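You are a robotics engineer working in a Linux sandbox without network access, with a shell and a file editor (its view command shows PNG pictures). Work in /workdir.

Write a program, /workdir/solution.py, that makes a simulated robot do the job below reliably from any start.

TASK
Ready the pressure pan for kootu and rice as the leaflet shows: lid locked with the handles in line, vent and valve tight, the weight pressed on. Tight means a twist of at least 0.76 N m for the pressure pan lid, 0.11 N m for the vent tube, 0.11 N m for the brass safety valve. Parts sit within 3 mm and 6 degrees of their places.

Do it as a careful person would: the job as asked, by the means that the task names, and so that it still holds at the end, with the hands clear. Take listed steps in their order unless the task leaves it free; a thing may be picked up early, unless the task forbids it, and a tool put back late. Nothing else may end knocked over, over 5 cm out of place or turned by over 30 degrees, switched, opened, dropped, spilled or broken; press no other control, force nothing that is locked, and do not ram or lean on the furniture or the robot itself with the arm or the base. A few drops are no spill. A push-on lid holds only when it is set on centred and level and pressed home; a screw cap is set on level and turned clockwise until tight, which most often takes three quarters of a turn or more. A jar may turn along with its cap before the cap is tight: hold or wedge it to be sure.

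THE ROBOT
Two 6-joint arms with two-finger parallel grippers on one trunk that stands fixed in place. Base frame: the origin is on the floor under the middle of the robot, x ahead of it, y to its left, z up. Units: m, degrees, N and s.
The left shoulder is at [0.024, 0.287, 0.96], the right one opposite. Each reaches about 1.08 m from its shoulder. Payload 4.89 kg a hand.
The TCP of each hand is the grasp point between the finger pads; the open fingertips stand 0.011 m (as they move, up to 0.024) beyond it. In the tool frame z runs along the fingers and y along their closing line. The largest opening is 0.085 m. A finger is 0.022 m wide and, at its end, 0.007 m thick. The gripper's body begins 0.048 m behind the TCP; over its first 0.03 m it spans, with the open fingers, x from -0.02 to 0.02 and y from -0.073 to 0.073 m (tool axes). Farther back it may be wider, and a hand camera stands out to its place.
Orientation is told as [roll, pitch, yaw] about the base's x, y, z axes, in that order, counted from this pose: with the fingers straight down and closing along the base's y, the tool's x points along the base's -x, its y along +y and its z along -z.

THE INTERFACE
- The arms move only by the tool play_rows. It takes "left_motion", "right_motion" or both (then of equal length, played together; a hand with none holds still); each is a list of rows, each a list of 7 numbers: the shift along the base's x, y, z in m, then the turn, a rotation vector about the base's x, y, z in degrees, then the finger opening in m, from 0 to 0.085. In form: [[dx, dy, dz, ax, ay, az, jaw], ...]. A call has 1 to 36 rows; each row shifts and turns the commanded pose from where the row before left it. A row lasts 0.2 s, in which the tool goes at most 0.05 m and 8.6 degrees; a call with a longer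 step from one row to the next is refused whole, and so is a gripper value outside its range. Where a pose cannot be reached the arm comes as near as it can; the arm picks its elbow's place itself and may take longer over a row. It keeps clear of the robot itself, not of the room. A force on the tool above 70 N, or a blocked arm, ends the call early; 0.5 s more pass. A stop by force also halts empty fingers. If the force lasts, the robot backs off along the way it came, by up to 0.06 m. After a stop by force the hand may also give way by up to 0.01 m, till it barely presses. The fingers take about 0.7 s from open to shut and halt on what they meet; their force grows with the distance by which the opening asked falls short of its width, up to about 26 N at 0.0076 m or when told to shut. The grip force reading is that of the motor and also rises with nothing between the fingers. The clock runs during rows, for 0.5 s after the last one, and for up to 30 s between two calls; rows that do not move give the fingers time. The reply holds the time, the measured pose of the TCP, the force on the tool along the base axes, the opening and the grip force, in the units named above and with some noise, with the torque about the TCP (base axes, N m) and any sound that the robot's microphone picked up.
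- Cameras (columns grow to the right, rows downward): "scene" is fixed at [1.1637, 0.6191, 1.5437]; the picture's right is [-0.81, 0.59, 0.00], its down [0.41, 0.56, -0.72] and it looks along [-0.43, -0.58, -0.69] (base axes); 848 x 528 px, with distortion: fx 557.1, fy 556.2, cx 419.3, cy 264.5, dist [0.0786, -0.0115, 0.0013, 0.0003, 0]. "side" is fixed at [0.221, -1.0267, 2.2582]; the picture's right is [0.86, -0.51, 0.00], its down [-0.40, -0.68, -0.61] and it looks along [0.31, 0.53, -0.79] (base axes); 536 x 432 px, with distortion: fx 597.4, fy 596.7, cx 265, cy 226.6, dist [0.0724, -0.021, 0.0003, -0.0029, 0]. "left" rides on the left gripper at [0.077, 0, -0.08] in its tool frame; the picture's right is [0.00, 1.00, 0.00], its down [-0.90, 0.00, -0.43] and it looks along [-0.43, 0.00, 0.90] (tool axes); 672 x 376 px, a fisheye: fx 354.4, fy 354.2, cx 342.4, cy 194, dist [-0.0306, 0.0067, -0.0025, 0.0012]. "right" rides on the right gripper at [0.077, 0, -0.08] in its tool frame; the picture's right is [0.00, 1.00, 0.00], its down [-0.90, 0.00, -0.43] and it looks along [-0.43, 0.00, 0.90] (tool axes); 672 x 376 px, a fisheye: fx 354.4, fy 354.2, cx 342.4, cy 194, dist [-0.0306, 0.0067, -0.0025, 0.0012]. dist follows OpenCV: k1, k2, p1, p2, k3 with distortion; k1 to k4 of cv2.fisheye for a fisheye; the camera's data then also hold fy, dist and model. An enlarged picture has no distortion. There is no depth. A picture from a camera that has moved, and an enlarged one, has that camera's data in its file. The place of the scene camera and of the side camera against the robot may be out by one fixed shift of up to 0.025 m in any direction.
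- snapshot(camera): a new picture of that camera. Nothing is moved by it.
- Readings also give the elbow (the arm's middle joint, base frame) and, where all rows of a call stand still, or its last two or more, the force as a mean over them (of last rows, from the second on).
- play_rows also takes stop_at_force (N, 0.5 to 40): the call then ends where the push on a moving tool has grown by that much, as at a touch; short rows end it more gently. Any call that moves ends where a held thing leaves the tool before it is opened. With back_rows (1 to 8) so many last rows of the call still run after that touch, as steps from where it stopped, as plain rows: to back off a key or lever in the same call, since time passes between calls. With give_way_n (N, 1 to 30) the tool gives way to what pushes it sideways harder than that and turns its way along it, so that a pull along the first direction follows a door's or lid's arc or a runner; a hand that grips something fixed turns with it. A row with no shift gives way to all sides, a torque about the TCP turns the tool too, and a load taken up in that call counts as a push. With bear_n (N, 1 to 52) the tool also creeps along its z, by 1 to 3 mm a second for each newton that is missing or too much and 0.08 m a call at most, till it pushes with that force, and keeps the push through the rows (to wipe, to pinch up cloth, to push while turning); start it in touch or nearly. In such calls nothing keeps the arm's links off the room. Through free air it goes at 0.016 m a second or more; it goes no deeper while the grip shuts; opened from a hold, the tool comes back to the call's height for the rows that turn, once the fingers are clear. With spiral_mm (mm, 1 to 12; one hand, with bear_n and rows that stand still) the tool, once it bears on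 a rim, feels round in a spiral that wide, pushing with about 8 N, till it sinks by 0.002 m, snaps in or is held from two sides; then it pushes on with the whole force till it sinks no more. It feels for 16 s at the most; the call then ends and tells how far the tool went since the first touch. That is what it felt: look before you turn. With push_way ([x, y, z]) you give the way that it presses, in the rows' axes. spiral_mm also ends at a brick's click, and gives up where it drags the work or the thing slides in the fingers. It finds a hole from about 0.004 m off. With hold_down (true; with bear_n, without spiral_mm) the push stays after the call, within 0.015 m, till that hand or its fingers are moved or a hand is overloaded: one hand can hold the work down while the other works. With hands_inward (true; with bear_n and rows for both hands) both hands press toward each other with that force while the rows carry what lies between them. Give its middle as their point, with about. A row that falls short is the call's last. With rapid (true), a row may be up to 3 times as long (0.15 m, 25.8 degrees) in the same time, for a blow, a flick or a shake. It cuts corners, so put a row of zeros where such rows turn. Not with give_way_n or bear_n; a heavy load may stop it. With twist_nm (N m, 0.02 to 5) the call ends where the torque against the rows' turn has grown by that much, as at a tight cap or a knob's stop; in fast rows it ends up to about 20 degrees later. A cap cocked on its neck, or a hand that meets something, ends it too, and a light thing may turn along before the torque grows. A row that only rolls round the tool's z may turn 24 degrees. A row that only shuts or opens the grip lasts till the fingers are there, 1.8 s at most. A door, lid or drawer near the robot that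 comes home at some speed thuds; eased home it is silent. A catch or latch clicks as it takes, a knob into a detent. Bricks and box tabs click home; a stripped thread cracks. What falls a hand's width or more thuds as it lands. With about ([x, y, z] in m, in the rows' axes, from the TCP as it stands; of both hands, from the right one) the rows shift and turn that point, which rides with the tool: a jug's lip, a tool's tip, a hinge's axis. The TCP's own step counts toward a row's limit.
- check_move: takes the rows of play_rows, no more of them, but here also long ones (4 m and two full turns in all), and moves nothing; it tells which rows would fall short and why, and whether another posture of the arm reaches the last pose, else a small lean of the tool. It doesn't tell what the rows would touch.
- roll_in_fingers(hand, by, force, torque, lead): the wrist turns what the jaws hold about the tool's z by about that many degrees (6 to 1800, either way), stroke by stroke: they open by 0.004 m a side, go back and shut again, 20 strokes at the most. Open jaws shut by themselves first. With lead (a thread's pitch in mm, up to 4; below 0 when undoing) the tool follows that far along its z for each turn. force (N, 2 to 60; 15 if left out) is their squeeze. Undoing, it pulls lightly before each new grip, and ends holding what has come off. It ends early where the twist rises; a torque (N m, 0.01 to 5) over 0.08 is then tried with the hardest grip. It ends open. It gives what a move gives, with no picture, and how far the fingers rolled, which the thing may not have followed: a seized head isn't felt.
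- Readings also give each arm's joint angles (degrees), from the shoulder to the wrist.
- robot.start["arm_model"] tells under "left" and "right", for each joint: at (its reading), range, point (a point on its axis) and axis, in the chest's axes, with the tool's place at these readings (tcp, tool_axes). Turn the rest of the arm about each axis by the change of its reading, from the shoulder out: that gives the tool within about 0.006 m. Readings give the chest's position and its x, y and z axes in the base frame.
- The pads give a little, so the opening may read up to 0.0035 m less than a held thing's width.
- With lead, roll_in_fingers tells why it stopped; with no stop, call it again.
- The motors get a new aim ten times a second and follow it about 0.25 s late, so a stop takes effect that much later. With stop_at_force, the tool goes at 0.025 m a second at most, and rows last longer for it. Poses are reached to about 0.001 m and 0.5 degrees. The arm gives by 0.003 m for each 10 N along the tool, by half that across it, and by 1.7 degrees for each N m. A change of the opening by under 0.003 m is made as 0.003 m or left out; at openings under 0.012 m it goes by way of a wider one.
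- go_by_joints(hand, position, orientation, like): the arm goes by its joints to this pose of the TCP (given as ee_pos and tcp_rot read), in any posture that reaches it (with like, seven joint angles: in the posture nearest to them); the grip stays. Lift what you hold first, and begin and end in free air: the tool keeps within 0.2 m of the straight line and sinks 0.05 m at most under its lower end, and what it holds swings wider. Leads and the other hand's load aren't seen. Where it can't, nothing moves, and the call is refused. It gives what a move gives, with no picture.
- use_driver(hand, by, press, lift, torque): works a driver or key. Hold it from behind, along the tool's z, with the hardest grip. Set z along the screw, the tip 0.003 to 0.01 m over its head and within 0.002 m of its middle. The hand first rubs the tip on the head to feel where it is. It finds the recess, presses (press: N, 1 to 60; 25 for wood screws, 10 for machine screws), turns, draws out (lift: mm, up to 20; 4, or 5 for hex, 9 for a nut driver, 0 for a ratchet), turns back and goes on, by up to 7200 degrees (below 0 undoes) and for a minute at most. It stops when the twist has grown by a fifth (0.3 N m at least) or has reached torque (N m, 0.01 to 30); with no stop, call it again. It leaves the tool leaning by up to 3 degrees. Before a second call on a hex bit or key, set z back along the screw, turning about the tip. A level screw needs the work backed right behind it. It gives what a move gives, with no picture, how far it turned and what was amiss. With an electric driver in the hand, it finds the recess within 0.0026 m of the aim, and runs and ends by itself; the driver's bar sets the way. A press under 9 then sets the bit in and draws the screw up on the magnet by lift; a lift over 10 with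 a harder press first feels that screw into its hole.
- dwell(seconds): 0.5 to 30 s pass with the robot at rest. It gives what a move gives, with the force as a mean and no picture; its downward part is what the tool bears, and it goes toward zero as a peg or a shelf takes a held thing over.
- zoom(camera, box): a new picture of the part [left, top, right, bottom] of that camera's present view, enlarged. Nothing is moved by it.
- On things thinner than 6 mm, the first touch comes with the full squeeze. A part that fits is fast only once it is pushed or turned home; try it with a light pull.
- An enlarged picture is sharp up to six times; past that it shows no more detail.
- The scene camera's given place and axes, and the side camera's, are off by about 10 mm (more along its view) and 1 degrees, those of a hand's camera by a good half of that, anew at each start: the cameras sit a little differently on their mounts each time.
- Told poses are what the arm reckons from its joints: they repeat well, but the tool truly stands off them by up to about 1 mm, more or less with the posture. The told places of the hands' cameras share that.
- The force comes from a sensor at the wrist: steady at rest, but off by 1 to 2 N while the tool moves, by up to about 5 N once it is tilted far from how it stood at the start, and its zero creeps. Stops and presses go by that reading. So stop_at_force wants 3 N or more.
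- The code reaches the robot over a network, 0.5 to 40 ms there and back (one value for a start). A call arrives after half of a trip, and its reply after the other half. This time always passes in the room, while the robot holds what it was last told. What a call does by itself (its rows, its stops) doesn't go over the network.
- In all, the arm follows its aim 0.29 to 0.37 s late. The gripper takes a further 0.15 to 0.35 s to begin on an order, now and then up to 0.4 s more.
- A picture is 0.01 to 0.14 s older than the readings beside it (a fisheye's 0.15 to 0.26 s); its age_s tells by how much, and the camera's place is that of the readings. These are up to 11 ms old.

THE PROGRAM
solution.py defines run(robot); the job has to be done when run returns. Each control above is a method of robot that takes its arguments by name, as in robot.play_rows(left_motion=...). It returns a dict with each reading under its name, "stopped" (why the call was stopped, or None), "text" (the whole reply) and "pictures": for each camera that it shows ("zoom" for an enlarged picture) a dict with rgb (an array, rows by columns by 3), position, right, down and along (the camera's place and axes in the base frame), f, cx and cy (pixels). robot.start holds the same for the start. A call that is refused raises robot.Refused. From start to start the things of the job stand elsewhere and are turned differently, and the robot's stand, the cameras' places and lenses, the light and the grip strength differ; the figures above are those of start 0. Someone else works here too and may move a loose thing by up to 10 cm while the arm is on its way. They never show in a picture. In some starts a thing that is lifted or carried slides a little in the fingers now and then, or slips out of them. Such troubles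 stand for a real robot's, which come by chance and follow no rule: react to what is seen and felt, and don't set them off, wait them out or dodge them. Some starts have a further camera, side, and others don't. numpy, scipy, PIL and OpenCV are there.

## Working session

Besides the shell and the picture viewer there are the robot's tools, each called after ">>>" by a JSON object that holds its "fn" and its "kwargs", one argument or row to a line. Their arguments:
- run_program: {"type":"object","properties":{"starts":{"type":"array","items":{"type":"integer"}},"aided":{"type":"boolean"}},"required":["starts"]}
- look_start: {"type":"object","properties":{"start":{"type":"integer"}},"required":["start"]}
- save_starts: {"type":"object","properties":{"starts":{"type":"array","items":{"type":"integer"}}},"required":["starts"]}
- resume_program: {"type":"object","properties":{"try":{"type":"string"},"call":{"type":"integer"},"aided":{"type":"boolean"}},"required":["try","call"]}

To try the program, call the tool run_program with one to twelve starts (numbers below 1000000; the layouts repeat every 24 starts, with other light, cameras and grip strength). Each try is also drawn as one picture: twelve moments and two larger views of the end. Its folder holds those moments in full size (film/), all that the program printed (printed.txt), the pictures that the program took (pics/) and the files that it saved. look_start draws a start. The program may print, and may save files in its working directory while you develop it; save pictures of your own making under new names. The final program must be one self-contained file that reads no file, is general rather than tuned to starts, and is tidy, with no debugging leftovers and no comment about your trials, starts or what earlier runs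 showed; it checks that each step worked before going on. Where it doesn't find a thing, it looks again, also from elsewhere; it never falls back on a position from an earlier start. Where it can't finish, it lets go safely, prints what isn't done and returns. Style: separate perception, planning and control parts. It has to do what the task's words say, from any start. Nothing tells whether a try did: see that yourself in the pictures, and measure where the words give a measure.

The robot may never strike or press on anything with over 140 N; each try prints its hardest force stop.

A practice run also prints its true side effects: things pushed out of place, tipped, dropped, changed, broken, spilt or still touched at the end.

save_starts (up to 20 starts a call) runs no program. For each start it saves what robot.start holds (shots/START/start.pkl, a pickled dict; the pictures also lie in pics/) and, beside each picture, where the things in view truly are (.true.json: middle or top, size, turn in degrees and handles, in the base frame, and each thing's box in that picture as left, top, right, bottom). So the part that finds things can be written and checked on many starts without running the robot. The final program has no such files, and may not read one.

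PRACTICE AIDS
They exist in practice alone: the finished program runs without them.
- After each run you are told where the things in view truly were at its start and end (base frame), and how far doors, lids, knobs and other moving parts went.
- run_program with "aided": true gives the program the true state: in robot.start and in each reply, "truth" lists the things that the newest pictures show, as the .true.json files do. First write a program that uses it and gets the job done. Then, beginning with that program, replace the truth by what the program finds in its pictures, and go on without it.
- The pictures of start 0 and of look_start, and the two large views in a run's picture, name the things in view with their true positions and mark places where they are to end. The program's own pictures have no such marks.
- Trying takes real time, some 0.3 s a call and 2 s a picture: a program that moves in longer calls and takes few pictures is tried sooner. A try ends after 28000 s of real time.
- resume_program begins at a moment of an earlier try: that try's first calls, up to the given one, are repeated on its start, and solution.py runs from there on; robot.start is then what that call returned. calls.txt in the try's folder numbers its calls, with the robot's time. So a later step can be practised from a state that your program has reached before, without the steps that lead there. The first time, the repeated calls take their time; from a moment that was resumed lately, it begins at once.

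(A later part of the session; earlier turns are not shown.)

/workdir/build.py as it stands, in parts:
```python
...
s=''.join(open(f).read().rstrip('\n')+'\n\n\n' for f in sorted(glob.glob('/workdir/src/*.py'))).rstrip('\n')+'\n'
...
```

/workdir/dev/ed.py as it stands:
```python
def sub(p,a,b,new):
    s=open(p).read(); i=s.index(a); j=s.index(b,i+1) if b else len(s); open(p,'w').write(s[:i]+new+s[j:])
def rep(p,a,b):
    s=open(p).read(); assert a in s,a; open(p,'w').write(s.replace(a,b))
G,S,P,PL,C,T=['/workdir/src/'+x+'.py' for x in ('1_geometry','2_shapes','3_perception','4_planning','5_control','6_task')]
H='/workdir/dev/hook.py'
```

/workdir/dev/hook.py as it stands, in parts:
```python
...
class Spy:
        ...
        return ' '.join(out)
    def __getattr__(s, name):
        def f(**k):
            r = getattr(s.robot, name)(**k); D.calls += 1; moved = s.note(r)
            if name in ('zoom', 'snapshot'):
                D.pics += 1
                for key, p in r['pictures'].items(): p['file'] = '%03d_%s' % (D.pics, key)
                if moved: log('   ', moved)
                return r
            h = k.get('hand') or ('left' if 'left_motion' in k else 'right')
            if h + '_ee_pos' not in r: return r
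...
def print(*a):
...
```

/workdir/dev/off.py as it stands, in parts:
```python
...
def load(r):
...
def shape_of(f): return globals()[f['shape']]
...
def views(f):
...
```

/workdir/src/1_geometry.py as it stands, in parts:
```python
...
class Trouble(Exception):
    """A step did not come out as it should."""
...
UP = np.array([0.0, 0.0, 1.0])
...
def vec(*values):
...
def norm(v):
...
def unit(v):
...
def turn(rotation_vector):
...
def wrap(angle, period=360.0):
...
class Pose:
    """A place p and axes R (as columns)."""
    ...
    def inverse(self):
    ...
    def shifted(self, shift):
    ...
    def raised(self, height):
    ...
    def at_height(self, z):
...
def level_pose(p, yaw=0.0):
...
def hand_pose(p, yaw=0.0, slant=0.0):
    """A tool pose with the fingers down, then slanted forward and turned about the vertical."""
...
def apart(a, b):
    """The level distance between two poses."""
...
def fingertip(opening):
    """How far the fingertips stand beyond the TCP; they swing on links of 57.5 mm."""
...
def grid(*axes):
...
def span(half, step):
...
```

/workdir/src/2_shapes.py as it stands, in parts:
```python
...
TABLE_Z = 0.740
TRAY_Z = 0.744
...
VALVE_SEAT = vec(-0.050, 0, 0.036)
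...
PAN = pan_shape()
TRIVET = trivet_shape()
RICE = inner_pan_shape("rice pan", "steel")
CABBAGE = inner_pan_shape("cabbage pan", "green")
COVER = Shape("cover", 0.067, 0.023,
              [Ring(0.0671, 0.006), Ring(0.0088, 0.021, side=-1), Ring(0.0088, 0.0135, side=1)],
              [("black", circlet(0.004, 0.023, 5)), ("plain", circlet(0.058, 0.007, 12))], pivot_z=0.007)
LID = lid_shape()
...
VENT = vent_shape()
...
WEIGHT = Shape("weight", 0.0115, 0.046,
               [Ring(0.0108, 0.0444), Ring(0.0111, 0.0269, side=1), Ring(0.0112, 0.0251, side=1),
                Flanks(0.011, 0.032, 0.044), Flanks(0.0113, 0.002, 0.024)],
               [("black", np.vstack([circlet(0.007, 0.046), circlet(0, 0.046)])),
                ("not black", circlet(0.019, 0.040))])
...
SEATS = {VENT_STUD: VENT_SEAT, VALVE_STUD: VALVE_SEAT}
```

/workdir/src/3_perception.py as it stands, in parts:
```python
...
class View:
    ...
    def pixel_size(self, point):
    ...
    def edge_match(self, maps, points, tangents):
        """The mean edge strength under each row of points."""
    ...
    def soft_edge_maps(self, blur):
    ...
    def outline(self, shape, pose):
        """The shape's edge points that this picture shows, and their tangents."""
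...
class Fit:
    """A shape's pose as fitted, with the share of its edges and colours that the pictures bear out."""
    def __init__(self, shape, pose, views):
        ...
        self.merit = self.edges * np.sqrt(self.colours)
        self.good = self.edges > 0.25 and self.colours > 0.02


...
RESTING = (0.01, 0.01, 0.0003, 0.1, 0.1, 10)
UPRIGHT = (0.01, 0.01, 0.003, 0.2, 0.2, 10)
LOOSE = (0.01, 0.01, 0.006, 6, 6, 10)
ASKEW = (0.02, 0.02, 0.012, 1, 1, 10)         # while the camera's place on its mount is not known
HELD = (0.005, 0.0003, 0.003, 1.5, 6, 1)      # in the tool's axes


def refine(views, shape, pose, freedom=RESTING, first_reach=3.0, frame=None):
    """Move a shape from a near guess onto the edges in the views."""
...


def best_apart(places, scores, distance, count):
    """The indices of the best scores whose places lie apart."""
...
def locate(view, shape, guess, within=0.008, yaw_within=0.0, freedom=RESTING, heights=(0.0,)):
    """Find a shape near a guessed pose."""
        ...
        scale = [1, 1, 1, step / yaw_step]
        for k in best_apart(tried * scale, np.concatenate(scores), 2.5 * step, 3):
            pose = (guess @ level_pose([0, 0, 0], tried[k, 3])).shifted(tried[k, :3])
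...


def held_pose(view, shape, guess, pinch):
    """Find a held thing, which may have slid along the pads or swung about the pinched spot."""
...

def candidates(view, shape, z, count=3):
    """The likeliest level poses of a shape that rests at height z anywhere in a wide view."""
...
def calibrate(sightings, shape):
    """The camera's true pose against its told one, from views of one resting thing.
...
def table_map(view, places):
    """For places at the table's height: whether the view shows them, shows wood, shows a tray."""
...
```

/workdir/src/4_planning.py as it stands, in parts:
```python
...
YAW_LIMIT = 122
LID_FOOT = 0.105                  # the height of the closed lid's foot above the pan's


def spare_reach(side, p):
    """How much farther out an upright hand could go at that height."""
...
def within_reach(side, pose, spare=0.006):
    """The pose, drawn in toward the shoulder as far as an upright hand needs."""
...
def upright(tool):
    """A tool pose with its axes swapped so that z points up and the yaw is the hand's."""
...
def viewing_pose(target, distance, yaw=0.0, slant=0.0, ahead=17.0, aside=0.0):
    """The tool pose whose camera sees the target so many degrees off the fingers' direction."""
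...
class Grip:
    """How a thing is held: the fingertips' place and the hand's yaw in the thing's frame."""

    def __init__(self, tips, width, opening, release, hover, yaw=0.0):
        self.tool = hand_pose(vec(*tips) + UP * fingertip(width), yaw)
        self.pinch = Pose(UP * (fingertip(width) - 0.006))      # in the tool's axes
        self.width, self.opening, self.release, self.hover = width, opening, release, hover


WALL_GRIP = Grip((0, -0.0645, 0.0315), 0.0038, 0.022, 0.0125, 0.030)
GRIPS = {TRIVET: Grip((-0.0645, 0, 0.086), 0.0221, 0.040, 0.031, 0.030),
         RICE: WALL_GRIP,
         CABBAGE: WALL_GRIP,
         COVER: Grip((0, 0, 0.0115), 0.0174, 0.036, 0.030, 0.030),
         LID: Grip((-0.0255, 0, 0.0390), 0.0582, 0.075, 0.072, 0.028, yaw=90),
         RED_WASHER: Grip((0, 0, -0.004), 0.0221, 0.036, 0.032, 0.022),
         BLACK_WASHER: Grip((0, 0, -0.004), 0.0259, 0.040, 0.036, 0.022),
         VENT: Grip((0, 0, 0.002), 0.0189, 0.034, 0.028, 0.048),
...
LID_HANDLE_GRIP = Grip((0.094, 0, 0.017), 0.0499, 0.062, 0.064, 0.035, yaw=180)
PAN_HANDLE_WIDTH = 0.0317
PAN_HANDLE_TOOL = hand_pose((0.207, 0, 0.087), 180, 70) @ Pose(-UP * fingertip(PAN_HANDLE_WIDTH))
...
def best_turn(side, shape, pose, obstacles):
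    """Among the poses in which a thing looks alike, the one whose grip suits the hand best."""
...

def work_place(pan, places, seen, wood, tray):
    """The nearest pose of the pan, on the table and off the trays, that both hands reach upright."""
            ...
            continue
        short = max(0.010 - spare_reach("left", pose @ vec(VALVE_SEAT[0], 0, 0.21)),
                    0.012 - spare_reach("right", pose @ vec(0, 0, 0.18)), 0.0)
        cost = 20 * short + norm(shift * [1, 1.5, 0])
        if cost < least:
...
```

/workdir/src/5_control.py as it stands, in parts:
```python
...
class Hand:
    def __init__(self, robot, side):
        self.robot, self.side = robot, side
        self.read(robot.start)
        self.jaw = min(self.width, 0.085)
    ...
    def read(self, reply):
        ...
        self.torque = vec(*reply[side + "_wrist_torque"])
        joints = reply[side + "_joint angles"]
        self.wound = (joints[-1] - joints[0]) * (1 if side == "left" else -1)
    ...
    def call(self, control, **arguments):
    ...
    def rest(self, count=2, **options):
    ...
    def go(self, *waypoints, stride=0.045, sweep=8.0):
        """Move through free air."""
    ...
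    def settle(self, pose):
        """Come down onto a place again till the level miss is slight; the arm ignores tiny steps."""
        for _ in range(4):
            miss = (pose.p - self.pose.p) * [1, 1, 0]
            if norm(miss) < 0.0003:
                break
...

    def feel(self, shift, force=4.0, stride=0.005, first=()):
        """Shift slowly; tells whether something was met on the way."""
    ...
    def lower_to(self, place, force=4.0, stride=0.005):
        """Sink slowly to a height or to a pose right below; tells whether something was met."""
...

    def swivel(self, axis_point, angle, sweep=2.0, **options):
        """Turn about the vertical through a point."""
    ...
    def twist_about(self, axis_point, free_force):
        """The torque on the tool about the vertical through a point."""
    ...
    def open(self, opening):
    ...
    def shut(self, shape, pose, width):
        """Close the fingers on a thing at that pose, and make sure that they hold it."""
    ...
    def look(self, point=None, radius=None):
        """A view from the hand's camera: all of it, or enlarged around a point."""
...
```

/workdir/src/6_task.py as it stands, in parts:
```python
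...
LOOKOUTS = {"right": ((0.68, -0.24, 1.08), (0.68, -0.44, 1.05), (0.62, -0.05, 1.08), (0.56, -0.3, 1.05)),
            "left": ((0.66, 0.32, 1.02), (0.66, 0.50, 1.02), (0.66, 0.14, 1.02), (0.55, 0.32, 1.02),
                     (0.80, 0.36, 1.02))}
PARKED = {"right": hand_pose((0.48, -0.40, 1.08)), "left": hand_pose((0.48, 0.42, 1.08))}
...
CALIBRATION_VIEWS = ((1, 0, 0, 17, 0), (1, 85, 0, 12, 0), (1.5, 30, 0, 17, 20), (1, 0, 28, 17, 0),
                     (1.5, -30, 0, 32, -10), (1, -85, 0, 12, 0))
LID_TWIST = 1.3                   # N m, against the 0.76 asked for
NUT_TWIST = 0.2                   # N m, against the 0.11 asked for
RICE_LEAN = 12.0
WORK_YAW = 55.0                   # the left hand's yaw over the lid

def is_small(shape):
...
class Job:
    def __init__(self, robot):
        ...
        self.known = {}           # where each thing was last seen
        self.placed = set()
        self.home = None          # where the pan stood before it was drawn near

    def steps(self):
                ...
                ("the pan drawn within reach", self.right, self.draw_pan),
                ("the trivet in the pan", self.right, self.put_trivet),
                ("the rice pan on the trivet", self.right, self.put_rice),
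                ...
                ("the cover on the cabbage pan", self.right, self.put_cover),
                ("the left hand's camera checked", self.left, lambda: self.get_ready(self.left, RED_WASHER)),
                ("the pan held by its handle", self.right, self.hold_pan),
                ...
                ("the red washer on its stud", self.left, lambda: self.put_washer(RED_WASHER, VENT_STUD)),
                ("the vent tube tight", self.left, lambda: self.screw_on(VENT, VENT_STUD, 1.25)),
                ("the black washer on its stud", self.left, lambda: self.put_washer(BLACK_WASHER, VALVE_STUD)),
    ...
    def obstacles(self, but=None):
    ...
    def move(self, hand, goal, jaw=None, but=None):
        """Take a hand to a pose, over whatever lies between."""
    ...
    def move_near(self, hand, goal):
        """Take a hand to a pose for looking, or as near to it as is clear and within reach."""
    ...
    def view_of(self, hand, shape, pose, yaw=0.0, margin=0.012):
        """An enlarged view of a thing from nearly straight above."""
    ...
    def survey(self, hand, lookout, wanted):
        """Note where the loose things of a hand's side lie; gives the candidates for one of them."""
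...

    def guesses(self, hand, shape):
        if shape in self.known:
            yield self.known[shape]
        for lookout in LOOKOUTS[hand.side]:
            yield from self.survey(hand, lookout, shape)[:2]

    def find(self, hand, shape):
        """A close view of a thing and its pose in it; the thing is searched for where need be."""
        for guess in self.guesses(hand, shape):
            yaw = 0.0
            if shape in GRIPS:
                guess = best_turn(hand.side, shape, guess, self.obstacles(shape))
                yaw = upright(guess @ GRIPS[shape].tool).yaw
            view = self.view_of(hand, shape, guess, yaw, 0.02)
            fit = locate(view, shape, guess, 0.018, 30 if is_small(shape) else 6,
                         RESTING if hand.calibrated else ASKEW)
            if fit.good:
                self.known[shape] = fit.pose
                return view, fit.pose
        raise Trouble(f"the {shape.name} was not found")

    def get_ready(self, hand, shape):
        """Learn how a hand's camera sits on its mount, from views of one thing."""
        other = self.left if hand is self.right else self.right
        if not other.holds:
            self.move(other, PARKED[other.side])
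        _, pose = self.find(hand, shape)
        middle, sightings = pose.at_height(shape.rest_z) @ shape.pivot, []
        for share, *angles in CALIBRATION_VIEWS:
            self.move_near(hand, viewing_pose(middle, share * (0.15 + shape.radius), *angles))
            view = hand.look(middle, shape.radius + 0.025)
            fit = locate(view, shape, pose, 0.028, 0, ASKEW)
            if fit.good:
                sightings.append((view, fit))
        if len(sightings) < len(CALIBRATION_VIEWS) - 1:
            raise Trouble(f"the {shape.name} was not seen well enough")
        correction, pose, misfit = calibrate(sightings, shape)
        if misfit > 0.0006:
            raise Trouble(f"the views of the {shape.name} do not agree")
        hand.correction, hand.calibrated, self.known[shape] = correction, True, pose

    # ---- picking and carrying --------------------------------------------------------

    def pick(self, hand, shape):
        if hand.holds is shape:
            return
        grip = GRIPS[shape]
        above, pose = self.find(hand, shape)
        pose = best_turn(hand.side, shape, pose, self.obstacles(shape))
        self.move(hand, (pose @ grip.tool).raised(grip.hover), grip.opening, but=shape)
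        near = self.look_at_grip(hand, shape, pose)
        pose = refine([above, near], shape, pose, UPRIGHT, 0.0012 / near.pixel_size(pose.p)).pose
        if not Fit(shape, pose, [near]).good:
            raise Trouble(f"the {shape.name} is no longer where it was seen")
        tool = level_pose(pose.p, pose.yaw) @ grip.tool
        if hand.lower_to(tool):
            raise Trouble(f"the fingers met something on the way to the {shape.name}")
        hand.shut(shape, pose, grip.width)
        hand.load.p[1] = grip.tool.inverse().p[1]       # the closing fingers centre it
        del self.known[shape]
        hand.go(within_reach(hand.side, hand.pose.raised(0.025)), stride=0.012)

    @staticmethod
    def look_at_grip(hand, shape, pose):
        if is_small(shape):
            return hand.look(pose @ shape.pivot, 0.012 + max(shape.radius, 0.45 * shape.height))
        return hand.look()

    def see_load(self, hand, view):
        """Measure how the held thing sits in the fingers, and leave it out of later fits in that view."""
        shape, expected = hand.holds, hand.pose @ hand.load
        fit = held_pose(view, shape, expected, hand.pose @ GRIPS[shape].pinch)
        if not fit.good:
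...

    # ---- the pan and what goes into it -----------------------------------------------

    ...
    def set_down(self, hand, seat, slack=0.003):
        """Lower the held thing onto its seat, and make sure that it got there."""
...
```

```bash
cd /workdir && cat > /tmp/e.py <<'E'
exec(open('dev/ed.py').read())
rep(P,'        self.good = self.edges > 0.25 and self.colours > 0.02\n','        self.good = self.edges > 0.38\n        self.sure = self.good and self.colours > 0.3\n')
sub(P,'HELD = (','def refine','''

''')
rep(P,'np.concatenate(scores), 2.5 * step, 3):','np.concatenate(scores), 2.5 * step, 2 + len(heights)):')
sub(P,'def held_pose','def candidates','''def held_pose(view, shape, guess, pinch, sag):
    """Find a held thing. It may sag by some degrees, and may have slid or swung between the pads."""
    pixel = view.pixel_size(pinch.p)
    maps, reach = view.soft_edge_maps(0.0004 / pixel), max(2.5, 0.0006 / pixel)

    def best_fit(swings, slides, freedom, count):
        tried, scores, shifts = [guess], [np.full(1, 1e-6)], slides @ pinch.R.T
        for angles in grid(span(sag, 1.5), swings, [0]):
            pose = guess.turned(turn(pinch.R @ angles), pinch.p)
            points, tangents, _ = view.outline(shape, pose)
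            if len(points) >= 8:
                every = len(points) // 110 + 1
                scores.append(view.edge_match(maps, points[::every] + shifts[:, None], tangents[::every]))
                tried += [pose.shifted(shift) for shift in shifts]
        places = np.array([np.r_[pose.p, 0.02 * pose.R[:, 2]] for pose in tried])
        return max((refine([view], shape, tried[k], freedom, reach, pinch)
                    for k in best_apart(places, np.concatenate(scores), 0.0015, count)),
                   key=lambda fit: fit.edges - 8 * norm(fit.pose.p - guess.p))

    give = 0.05 + sag / 3
    kept = best_fit([0], grid(span(0.001, 0.0005), [0], [0]), (0.0007, 0.0005, 0.0001, give, give, give), 2)
    if kept.edges > 0.7:
        return kept
    slid = best_fit(span(24, 6 if shape.height + shape.radius < 0.03 else 2),
                    grid(span(0.008, 0.0008), [0], np.arange(-0.004, 0.013, 0.0016)),
                    (0.0015, 0.0005, 0.002, give, 2, give), 5)
    return slid if slid.edges > kept.edges + 0.12 else kept


''')
rep(PL,'''    """How a thing is held: the fingertips' place and the hand's yaw in the thing's frame."""

    def __init__(self, tips, width, opening, release, hover, yaw=0.0):''','''    """How a thing is held: the fingertips' place and the hand's yaw in the thing's frame.

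    opening, release: the fingers' gap before and after; hover: the height of the last look;
    sag: how far the thing's own weight may tip it in the fingers.
    """

    def __init__(self, tips, width, opening, release, hover, yaw=0.0, sag=0.0):''')
rep(PL,'self.width, self.opening, self.release, self.hover = width, opening, release, hover','self.width, self.opening, self.release = width, opening, release\n        self.hover, self.sag = hover, sag')
rep(PL,'0.0125, 0.030)','0.0125, 0.030, sag=6)'); rep(PL,'0.040, 0.031, 0.030)','0.040, 0.031, 0.030, sag=1.5)'); rep(PL,'0.028, yaw=90)','0.028, yaw=90, sag=1.5)')
rep(PL,'Grip((0, 0, -0.004), 0.0221, 0.036, 0.032, 0.022)','Grip((0, 0, -0.006), 0.0221, 0.036, 0.032, 0.024)')
rep(PL,'Grip((0, 0, -0.004), 0.0259, 0.040, 0.036, 0.022)','Grip((0, 0, -0.006), 0.0259, 0.040, 0.036, 0.024)')
rep(C,'''        self.robot, self.side = robot, side
''','''        self.robot, self.side, self.heard = robot, side, ""
''')
rep(C,'''        joints = reply''','''        self.heard += str(reply.get("heard") or "")
        joints = reply''')
rep(C,'''        for _ in range(4):
            miss = (pose.p - self.pose.p) * [1, 1, 0]
            if norm(miss) < 0.0003:''','''        for slight in (0.0003, 0.0004, 0.0005, 0.0006):
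            miss = (pose.p - self.pose.p) * [1, 1, 0]
            if norm(miss) < slight:''')
rep(C,'''    def feel(self''','''    def rise(self, height):
        self.go(within_reach(self.side, self.pose.raised(height)), stride=0.015)

    def feel(self''')
rep(C,'''    def swivel(self''','''    def touch_down(self, depth):
        if not self.lower_to(self.pose.p[2] - depth, 3, 0.001):
            raise Trouble(f"the {self.side} hand felt nothing under it")

    def swivel(self''')

rep(T,'''RICE_LEAN = 12.0
''','''THREAD_LEAD = 1.25                # mm
STACK = {TRIVET: 0.005, RICE: 0.012, CABBAGE: 0.051, COVER: 0.090}      # feet above the pan's foot
TOLERANCE, ANGLE_TOLERANCE = 0.003, 6.0
''')
rep(T,'''        self.placed = set()
''','''        self.taken = {}           # where each thing was last picked up
        self.placed = set()       # what has been let go of at its seat
        self.stack = {}           # the poses of the things in the pan, in the pan's frame
''')
sub(T,'                ("the trivet in the pan"','                ("the left hand','''                ("the trivet in the pan", self.right, lambda: self.put_in_pan(TRIVET)),
                ("the rice pan on the trivet", self.right, lambda: self.put_in_pan(RICE)),
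                ("the cabbage pan on the rice pan", self.right, lambda: self.put_in_pan(CABBAGE)),
                ("the cover on the cabbage pan", self.right, lambda: self.put_in_pan(COVER)),
''')
rep(T,', 1.25))','))')
sub(T,'    def guesses','    # ---- picking','''    def guesses(self, hand, shape):
        lookouts = list(LOOKOUTS[hand.side])
        if shape in self.known:
            x, y, _ = self.known[shape].p
            lookouts.insert(0, (x - 0.06, y, 1.02))
            yield self.known[shape]
        for lookout in lookouts:
            yield from self.survey(hand, lookout, shape)[:2]

    def find(self, hand, shape):
        """A close view of a thing and its pose in it; the thing is searched for where need be."""
        for guess in self.guesses(hand, shape):
            yaw = 0.0
            if shape in GRIPS:
                guess = best_turn(hand.side, shape, guess, self.obstacles(shape))
                yaw = upright(guess @ GRIPS[shape].tool).yaw
            view = self.view_of(hand, shape, guess, yaw, 0.02)
            levels = np.unique([shape.rest_z, TRAY_Z, TABLE_Z]) - guess.p[2]
            freedom, heights = (RESTING, levels) if hand.calibrated else (ASKEW, span(0.028, 0.007))
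            fit = locate(view, shape, guess, 0.018, 30 if is_small(shape) else 6, freedom, heights)
            if fit.sure:
                self.known[shape] = fit.pose
                return view, fit.pose
        raise Trouble(f"the {shape.name} was not found")

    def get_ready(self, hand, shape):
        """Learn how a hand's camera sits on its mount, from views of one thing."""
        other = self.left if hand is self.right else self.right
        self.move(other, PARKED[other.side])
        _, pose = self.find(hand, shape)
        middle, sightings = pose.at_height(shape.rest_z) @ shape.pivot, []
        for share, *angles in CALIBRATION_VIEWS:
            self.move_near(hand, viewing_pose(middle, share * (0.15 + shape.radius), *angles))
            view = hand.look(middle, shape.radius + 0.025)
            fit = locate(view, shape, pose, 0.028, 0, ASKEW)
            if fit.sure:
                sightings.append((view, fit))
        if len(sightings) < len(CALIBRATION_VIEWS) - 1:
            raise Trouble(f"the {shape.name} was not seen well enough")
        correction, pose, misfit = calibrate(sightings, shape)
        if misfit > 0.0006:
            raise Trouble(f"the views of the {shape.name} do not agree")
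        hand.correction, hand.calibrated, self.known[shape] = correction, True, pose

''')
sub(T,'    def pick(self','    @staticmethod','''    def pick(self, hand, shape):
        grip = GRIPS[shape]
        above, pose = self.find(hand, shape)
        pose = best_turn(hand.side, shape, pose, self.obstacles(shape))
        self.move(hand, (pose @ grip.tool).raised(grip.hover), grip.opening, but=shape)
        near = self.look_at_grip(hand, shape, pose)
        pose = refine([above, near], shape, pose, UPRIGHT, 0.0012 / near.pixel_size(pose.p)).pose
        if not Fit(shape, pose, [near]).good:
            raise Trouble(f"the {shape.name} is no longer where it was seen")
        self.taken[shape] = levelled(shape, pose)
        self.take(hand, shape, self.taken[shape])

    def take(self, hand, shape, pose):
        """Come down on a thing from right above it, grip it and lift it."""
        grip = GRIPS[shape]
        if hand.lower_to(pose @ grip.tool):
            raise Trouble(f"the fingers met something on the way to the {shape.name}")
        hand.shut(shape, pose, grip.width)
        hand.load.p[1] = grip.tool.inverse().p[1]       # the closing fingers centre it
        del self.known[shape]
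        self.placed.discard(shape)
        hand.rise(0.025)

''')
rep(T,'held_pose(view, shape, expected, hand.pose @ GRIPS[shape].pinch)','held_pose(view, shape, expected, hand.pose @ GRIPS[shape].pinch, GRIPS[shape].sag)')
sub(T,'    # ---- the pan and what',None,'''    def set_down(self, hand, seat, slack=0.003, force=4.0):
        """Lower the held thing onto its seat, and make sure that it got there."""
        tool = seat @ hand.load.inverse()
        hand.go(tool.at_height(hand.pose.p[2]))
        if not hand.lower_to(tool.raised(0.009), force + 1):
            hand.lower_to(tool.raised(-0.006), force, 0.0015)
        if hand.pose.p[2] > tool.p[2] + slack:
            raise Trouble(f"the {hand.holds.name} caught on its way down")

    def leave(self, hand, seat):
        shape = hand.holds
        hand.open(GRIPS[shape].release)
        self.known[shape] = seat
        self.placed.add(shape)

    def put_back(self, hand):
        """Set the held thing down where it was picked up."""
        shape, place = hand.holds, self.taken[hand.holds]
        self.move(hand, place.raised(0.025) @ hand.load.inverse())
        self.set_down(hand, place, 0.02)
        hand.open(GRIPS[shape].opening)
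        self.known[shape] = place
        hand.rise(GRIPS[shape].hover)

    # ---- the pan ---------------------------------------------------------------------

    def see_pan(self, view):
        fit = locate(view, PAN, self.known[PAN], 0.006, 2)
        if not fit.good:
            raise Trouble("the pan is no longer where it was seen")
        self.known[PAN] = levelled(PAN, fit.pose).at_height(TABLE_Z)
        return self.known[PAN]

    def hold_pan(self):
        hand = self.right
        _, pan = self.find(hand, PAN)
        self.move(hand, (pan @ PAN_HANDLE_TOOL).raised(0.06), 0.06)
        if not locate(hand.look(), PAN, pan, 0.003, 1, UPRIGHT).good:
            raise Trouble("the pan is no longer where it was seen")
        pan = levelled(PAN, pan).at_height(TABLE_Z)
        if hand.lower_to(pan @ PAN_HANDLE_TOOL, 6):
            raise Trouble("the fingers met something on the way to the pan's handle")
        hand.shut(PAN, pan, PAN_HANDLE_WIDTH)

    def slide_pan(self, goal):
        """Slide the held pan over the table, and let go of it."""
        hand = self.right
        hand.go(hand.pose.shifted((goal.p - (hand.pose @ hand.load).p) * [1, 1, 0]), stride=0.012)
        self.known[PAN] = (hand.pose @ hand.load).at_height(TABLE_Z)
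        hand.open(0.06)
        hand.go(hand.pose.raised(0.09))

    def draw_pan(self):
        hand = self.right
        _, pan = self.find(hand, PAN)
        self.move_near(hand, viewing_pose(pan.p - [0.17, 0, 0], 0.42, ahead=22))
        places = grid(pan.p[0] + np.arange(-0.42, 0.1, 0.004), pan.p[1] + span(0.26, 0.004), [TRAY_Z])
        goal = work_place(pan, places, *table_map(hand.look(), places))
        if apart(goal, pan) > 0.004:
            self.hold_pan()
            self.home = self.home or self.known[PAN]
            self.slide_pan(goal)
            _, pan = self.find(hand, PAN)
        if reach_lacking(pan) > 0.008:
            raise Trouble("the pan does not stand within reach of both hands")

    def return_pan(self):
        hand = self.right
        self.move(self.left, PARKED["left"], 0.085)
        if hand.holds is PAN:
            self.slide_pan(self.home or self.known[PAN])
        self.move(hand, PARKED["right"], 0.085)

    # ---- what goes into the pan ------------------------------------------------------

    def support_of(self, shape):
        """The pose, in the pan's frame, of what a thing in the pan rests on."""
        index = list(STACK).index(shape)
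        return self.stack[list(STACK)[index - 1]] if index else Pose([0, 0, 0])

    def seat_in_pan(self, shape):
        """A thing's pose at its seat, with its gripped side turned to the right hand."""
        offset = self.support_of(shape).p * [1, 1, 0] * (0.5 if shape is RICE else 1.0)
        return self.known[PAN] @ level_pose(offset + UP * STACK[shape], 180)

    def look_into_pan(self, shape):
        """Note how a thing sits in the pan; gives its error as a share of what is allowed."""
        view, _ = self.find(self.right, PAN)
        pan = self.see_pan(view)
        fit = locate(view, shape, self.seat_in_pan(shape), 0.012, 8, LOOSE, (0.0, 0.004))
        if not fit.sure:
            self.placed.discard(shape)
            raise Trouble(f"the {shape.name} is not seen in the pan")
        self.known[shape] = fit.pose
        pose = self.stack[shape] = pan.inverse() @ levelled(shape, fit.pose)
        return max(norm(pose.p[:2]) / TOLERANCE * (shape in (TRIVET, RICE)),
                   apart(pose, self.support_of(shape)) / TOLERANCE,
                   (pose.p[2] - STACK[shape]) / TOLERANCE, fit.pose.tilt / 2.0,
                   abs(wrap(pose.yaw, 180)) / ANGLE_TOLERANCE * (shape is TRIVET))

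    def put_in_pan(self, shape):
        hand = self.right
        if shape not in self.placed:
            if shape in self.taken:
                self.draw_pan()
            self.pick(hand, shape)
            self.lower_into_pan(shape)
        for allowed in (0.7, 0.75, 0.85, 1.0):
            if self.look_into_pan(shape) < allowed:
                return
            if shape is RICE:
                self.nudge_rice()
            else:
                self.lift_from_pan(shape)
                self.lower_into_pan(shape)
        raise Trouble(f"the {shape.name} does not sit in its place")

    def lower_into_pan(self, shape):
        """An inner pan goes in far side first: the hand is too wide to follow it straight down."""
        hand = self.right
        self.move(hand, self.seat_in_pan(shape).at_height(TABLE_Z + PAN.height + 0.018)
                  @ hand.load.inverse())
        view = hand.look()
        self.see_load(hand, view)
        self.see_pan(view)
        seat = self.seat_in_pan(shape)
        if shape is RICE:
            tool = dipped(seat, 13.0, 0.016) @ hand.load.inverse()
            hand.go(tool.raised(PAN.height))
            if hand.lower_to(tool.raised(0.009), 5):
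                raise Trouble("the rice pan caught on its way down")
            hand.lower_to(tool, 3, 0.0015)
        elif shape is CABBAGE:
            self.set_down(hand, dipped(seat, 2.0, 0.0), 0.007, 5.5)
        else:
            self.set_down(hand, seat, 0.007)
        self.leave(hand, seat)
        out = hand.pose.at_height(TABLE_Z + 0.16)
        hand.go(hand.pose @ Pose(-UP * 0.02), out, hand_pose(out.p, upright(out).yaw), stride=0.015)

    def lift_from_pan(self, shape):
        hand, grip, seat = self.right, GRIPS[shape], self.seat_in_pan(shape)
        pose = level_pose(self.known[shape].p, self.known[shape].yaw if shape.period else seat.yaw)
        pose = pose.shifted(room_in_pan(self.known[PAN], pose @ grip.tool))
        self.move(hand, (pose @ grip.tool).at_height(TABLE_Z + 0.16), grip.release)
        self.take(hand, shape, pose)

    def nudge_rice(self):
        """Push the rice pan to its seat with the shut fingers, from inside its wall."""
        hand, rice = self.right, self.known[RICE]
        miss = (self.seat_in_pan(RICE).p - levelled(RICE, rice).p) * [1, 1, 0]
        tool, way = nudging_pose(rice, unit(miss))
        self.move(hand, tool.at_height(TABLE_Z + 0.16), 0.0)
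        if not hand.lower_to(tool):
            hand.feel(unit(miss) * way + miss, 9, 0.001)
            hand.go(tool, stride=0.005)
        hand.go(tool.at_height(TABLE_Z + 0.16), stride=0.015)

    # ---- the lid ---------------------------------------------------------------------

    def put_lid(self):
        hand = self.left
        if LID not in self.placed:
            pan = self.see_pan(self.find(hand, PAN)[0])
            self.pick(hand, LID)
            seat = pan @ level_pose(UP * LID_FOOT, 30)
            self.move(hand, seat.raised(0.022) @ hand.load.inverse())
            self.see_load(hand, hand.look())
            self.set_down(hand, seat)
            self.placed.add(LID)
            self.known[LID] = seat
            hand.swivel(seat.p, -10, bear_n=10)
            self.leave(hand, hand.pose @ hand.load)
            hand.rise(0.03)
        self.see_lid()

    def see_lid(self, yaw=0.0):
        hand, guess = self.left, self.known[LID]
        fit = locate(self.view_of(hand, LID, guess, yaw), LID, guess, 0.006, 25, UPRIGHT)
        if not fit.good or fit.pose.p[2] > TABLE_Z + LID_FOOT + 0.004:
            raise Trouble("the lid is not seen down on the pan")
        self.known[LID] = levelled(LID, fit.pose).at_height(TABLE_Z + LID_FOOT)
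        return self.known[LID]

    def lock_lid(self):
        hand, grip, lid = self.left, LID_HANDLE_GRIP, self.see_lid()
        tool = lid @ grip.tool
        self.move(hand, tool.raised(grip.hover), grip.opening)
        if hand.lower_to(tool):
            raise Trouble("the fingers met something on the way to the lid's handle")
        hand.rest(3)
        free_force, turned = hand.force, 0.0
        hand.shut(LID, lid, grip.width)
        hand.swivel(lid.p, -max(0.0, wrap(lid.yaw - self.known[PAN].yaw) - 2))
        twists = [0.0]
        while np.mean(twists[-2:]) < LID_TWIST:
            if twists[-1] < LID_TWIST:
                turned += 0.6
                if turned > 10 or hand.swivel(lid.p, -0.6):
                    raise Trouble("the lid does not come tight")
            else:
                hand.rest(3)
            twists.append(hand.twist_about(lid.p, free_force))
        self.known[LID] = hand.pose @ hand.load
        hand.open(grip.release)
        hand.rise(grip.hover)
        between = wrap(self.see_lid(WORK_YAW).yaw - self.known[PAN].yaw)
        if abs(between) > ANGLE_TOLERANCE:
            raise Trouble("the handles are not in line")
        print(f"The lid is locked with {np.mean(twists[-2:]):.2f} N m, {between:.1f} degrees off the line.")

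    # ---- the fittings on the lid -----------------------------------------------------

    def measure(self, shape, guess):
        """The pose of a fitting on the lid, from two views with the empty left hand."""
        hand = self.left
        above = self.view_of(hand, shape, guess, WORK_YAW)
        first = locate(above, shape, guess, 0.005, 30, UPRIGHT).pose.at_height(guess.p[2])
        middle = first @ shape.pivot
        self.move_near(hand, viewing_pose(middle, 0.165, WORK_YAW, ahead=33))
        aslant = self.look_at_grip(hand, shape, first)
        fit = max((refine([above, aslant], shape, first.raised(z), UPRIGHT, 0.001 / aslant.pixel_size(middle))
                   for z in (0.0, 0.003, 0.006)), key=lambda fit: fit.edges)
        if not fit.good:
            self.placed.discard(shape)
            raise Trouble(f"the {shape.name} is not seen on the lid")
        self.known[shape] = level_pose(fit.pose.p, WORK_YAW)
        return self.known[shape]

    def slip_over(self, shape, top, depth):
        """Lower a small part over the top of a stud or tube, by that depth at most."""
        hand = self.left
        self.pick(hand, shape)
        for spiral in (2, 3, 4):
            self.move(hand, top.raised(0.018) @ hand.load.inverse())
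            self.see_load(hand, self.look_at_grip(hand, shape, hand.pose @ hand.load))
            tool = top @ hand.load.inverse()
            entered = tool.p[2] - 0.003
            hand.go(tool.raised(0.003), stride=0.01)
            hand.settle(tool)
            hand.lower_to(tool.p[2] - depth, 3, max(0.001, depth / 15))
            if hand.pose.p[2] > entered:
                hand.rest(5, bear_n=5, spiral_mm=spiral)
            if hand.pose.p[2] < entered:
                return self.leave(hand, hand.pose @ hand.load)
            hand.rise(0.012)
        raise Trouble(f"the {shape.name} does not go on")

    def put_washer(self, washer, stud):
        hand = self.left
        if washer not in self.placed:
            seat = self.measure(stud, self.known[LID] @ Pose(SEATS[stud]))
            self.slip_over(washer, seat.raised(stud.height), 0.006)
            hand.rise(0.03)
        seat = self.known[stud]
        fit = locate(self.view_of(hand, washer, seat, WORK_YAW), washer, seat, 0.004, 0, LOOSE)
        if not fit.good or apart(fit.pose, seat) > 0.002:
            self.placed.discard(washer)
            raise Trouble(f"the {washer.name} does not lie around its stud")

    def screw_on(self, nut, stud):
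        hand, grip, seat = self.left, GRIPS[nut], self.known[stud]
        if nut in self.placed:
            self.move(hand, (self.known[nut] @ grip.tool).raised(grip.hover), grip.release, but=nut)
            if hand.lower_to(self.known[nut] @ grip.tool):
                raise Trouble(f"the fingers met something on the way to the {nut.name}")
            hand.call("roll_in_fingers", hand=hand.side, by=-240, force=30, lead=-THREAD_LEAD)
        else:
            self.slip_over(nut, seat.raised(stud.height), 0.008)
            hand.settle(seat)
        reply = hand.call("roll_in_fingers", hand=hand.side, by=1800, force=30, torque=NUT_TWIST,
                          lead=THREAD_LEAD)
        hand.rise(nut.height + 0.01)
        gap = self.measure(nut, seat.raised(0.002)).p[2] - seat.p[2] - 0.002
        if "torque" not in str(reply["stopped"]) or gap > TOLERANCE:
            raise Trouble(f"the {nut.name} does not come tight")
        print(f"The {nut.name} is down on its washer and holds {NUT_TWIST} N m.")

    def put_weight(self):
        hand, vent = self.left, self.known[VENT]
        seat = vent.raised(WEIGHT_FOOT)
        if WEIGHT not in self.placed:
            hand.heard = ""
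            self.slip_over(WEIGHT, vent.raised(VENT.height), 0.028)
        tool = hand_pose(seat.p + UP * (WEIGHT.height + fingertip(0)), WORK_YAW)
        self.move(hand, tool.raised(0.02))
        hand.open(0.0)
        hand.touch_down(0.023)
        for push in (10, 20, 30, 40, 51):
            if "snap" not in hand.heard:
                hand.rest(7, bear_n=push)
        home = "snap" in hand.heard or hand.pose.p[2] < tool.p[2] + 0.0007
        hand.rise(0.03)
        if not home:
            raise Trouble("the weight does not snap on")

    # ---- when a step fails -----------------------------------------------------------

    def recover(self, hand):
        """Empty a hand and get it clear after a mishap, so that the step can be tried afresh."""
        if hand.holds in GRIPS and hand.holds not in self.placed:
            try:
                hand.rise(0.03)
                return self.put_back(hand)
            except Trouble as trouble:
                print(f"Trouble: {trouble}.")
                if hand.holds:
                    hand.lower_to(TABLE_Z)
        if hand.jaw == 0:
            hand.open(min(0.085, max(hand.width + 0.009, 0.0125)))
        hand.rise(0.04)

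    def attempt(self, hand, step, tries=5):
        for left in reversed(range(tries)):
            try:
                return step()
            except Trouble as trouble:
                print(f"Trouble: {trouble}.")
                self.recover(hand)
                if not left:
                    raise

    def stand_down(self):
        """Let go of everything safely and take the hands away."""
        actions = [lambda hand=hand: self.recover(hand) for hand in (self.left, self.right)
                   if hand.holds in GRIPS]
        for action in (*actions, self.return_pan):
            try:
                action()
            except (Trouble, self.robot.Refused) as trouble:
                print(f"Trouble: {trouble}.")


def run(robot):
    job = Job(robot)
    steps = job.steps()
    for done, (_, hand, step) in enumerate(steps):
        try:
            job.attempt(hand, step)
        except (Trouble, robot.Refused) as trouble:
            job.stand_down()
            print(f"Stopped, since {trouble}. Not done: {'; '.join(s[0] for s in steps[done:])}.")
            return
    print("The pressure pan is ready.")
''')
rep(PL,'''above the pan's
''','''above the pan's
WEIGHT_FOOT = 0.0205              # that of the weight's foot above the vent tube's
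''')
rep(PL,'''        short = max(0.010 - spare_reach("left", pose @ vec(VALVE_SEAT[0], 0, 0.21)),
                    0.012 - spare_reach("right", pose @ vec(0, 0, 0.18)), 0.0)
        cost = 20 * short + norm(shift * [1, 1.5, 0])''','''        cost = 20 * reach_lacking(pose) + norm(shift * [1, 1.5, 0])''')
rep(PL,'def work_place(','''def levelled(shape, pose):
    """The level pose nearest to a fitted one."""
    return level_pose(pose @ shape.pivot - shape.pivot, pose.yaw)


def dipped(seat, angle, height):
    """An inner pan with only its far side down on its seat, and its axis over the seat at that height."""
    pose = seat.turned(turn(-angle * seat.R[:, 0]), seat.p + UP * height)
    return pose.raised(seat.p[2] - (pose @ vec(0, 0.062, 0))[2])


def room_in_pan(pan, tool):
    """The shift that keeps the fingers off the pan's wall."""
    outward = (tool.p - pan.p) * [1, 1, 0]
    return -unit(outward) * max(0.0, norm(outward) - 0.063)


def nudging_pose(rice, direction):
    """The shut hand inside the rice pan, leaning off the pan's wall, and its free way to the rice pan's."""
    bearing = np.degrees(np.arctan2(direction[1], direction[0]))
    yaw = wrap(bearing, 180)
    slant = 14 if abs(yaw - bearing) < 1 else -14
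    way, half_finger, wall = 0.006, 0.0108, 0.0625
    tips = rice @ vec(0, 0, 0.036) + direction * (wall - half_finger - way)
    return hand_pose(tips, yaw, slant) @ Pose(-UP * fingertip(0)), way


def reach_lacking(pan):
    """By how much the hands fall short of working upright, with some reach to spare, on a pan there."""
    return max(0.010 - spare_reach("left", pan @ vec(VALVE_SEAT[0], 0, 0.21)),
               0.012 - spare_reach("right", pan @ vec(0, 0, 0.18)), 0.0)


def work_place(''')
# dev hook: true in-hand drift, no settle lines
rep(H,'''    def __getattr__(s, name):''','''    def __getattr__(s, name):''')
E
python3 /tmp/e.py; ./build.py
```

```text
(no output)
```

```bash
cd /workdir && cat > dev/held.py <<'E'
import sys; sys.path.insert(0,'/workdir/dev')
from off import *
for r in sys.argv[1:]:
    for f in load(r):
        if f['kind']!='held_pose': continue
        s=shape_of(f); v=views(f)[0]; t=time.time()
        g=held_pose(v,s,f['guess'],v.tool@GRIPS[s].pinch,GRIPS[s].sag); mid=vec(0,0,s.height/2)
        print(f['id'],f['shape'],'e %.2f>%.2f t%.1f'%(f['e'],g.edges,g.pose.tilt),'dg',np.round((g.pose.p-f['guess'].p)@v.tool.R*1e3,1),'err',f['truth'] and np.round((g.pose@mid-f['truth']@mid)*1e3,1),'%.1fs'%(time.time()-t))
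E
python3 dev/held.py 15.4 15.23
```

```text
15.4#22 TRIVET e 0.67>0.66 t0.2 dg [ 1.5 -0.5  0.4] err [-1.1 -0.3  1. ] 1.8s
15.4#28 RICE e 0.78>0.70 t2.5 dg [-0.5 -1.8  3.1] err [-0.3  0.4  0.5] 0.2s
15.4#34 CABBAGE e 0.75>0.70 t2.5 dg [-1.  -1.6  2.8] err [ 0.6  0.8 -0.2] 0.2s
15.4#40 COVER e 0.72>0.74 t0.6 dg [ 0.4 -0.4 -0.1] err [ 0.5 -0.6 -0.1] 0.2s
15.4#67 LID e 0.63>0.54 t0.3 dg [0.5 0.1 0. ] err [ 0.1 -0.8 -0.5] 1.6s
15.4#74 RED_WASHER e 0.84>0.97 t0.7 dg [ 0.3  0.4 -0. ] err [-0.2 -0.2 -0.4] 0.4s
15.4#78 VENT e 0.66>0.78 t0.2 dg [0.1 0.4 0. ] err [-0.2  0.2 -0.1] 0.4s
15.4#83 BLACK_WASHER e 0.78>0.99 t0.1 dg [-0.3  0.2 -0.1] err [ 0.   0.6 -0.3] 0.4s
15.4#87 VALVE e 0.60>0.81 t1.5 dg [-1.2  0.4  1.8] err [ 0.1  1.2 -0.7] 0.6s
15.4#104 WEIGHT e 0.89>0.70 t0.2 dg [-0.5  0.2 -1.1] err [ 0.1  1.3 -0.6] 0.7s
15.23#22 TRIVET e 0.66>0.65 t0.3 dg [ 1.1 -0.4  0.3] err [-0.6 -0.9  0.5] 1.8s
15.23#28 RICE e 0.64>0.78 t3.3 dg [-0.3 -2.2  6.6] err [ 1.   1.3 -0.9] 3.7s
```

```bash
cd /workdir && sed -i 's/kept.edges + 0.12/kept.edges + 0.2/' src/3_perception.py && ./build.py
```

```text
(no output)
```

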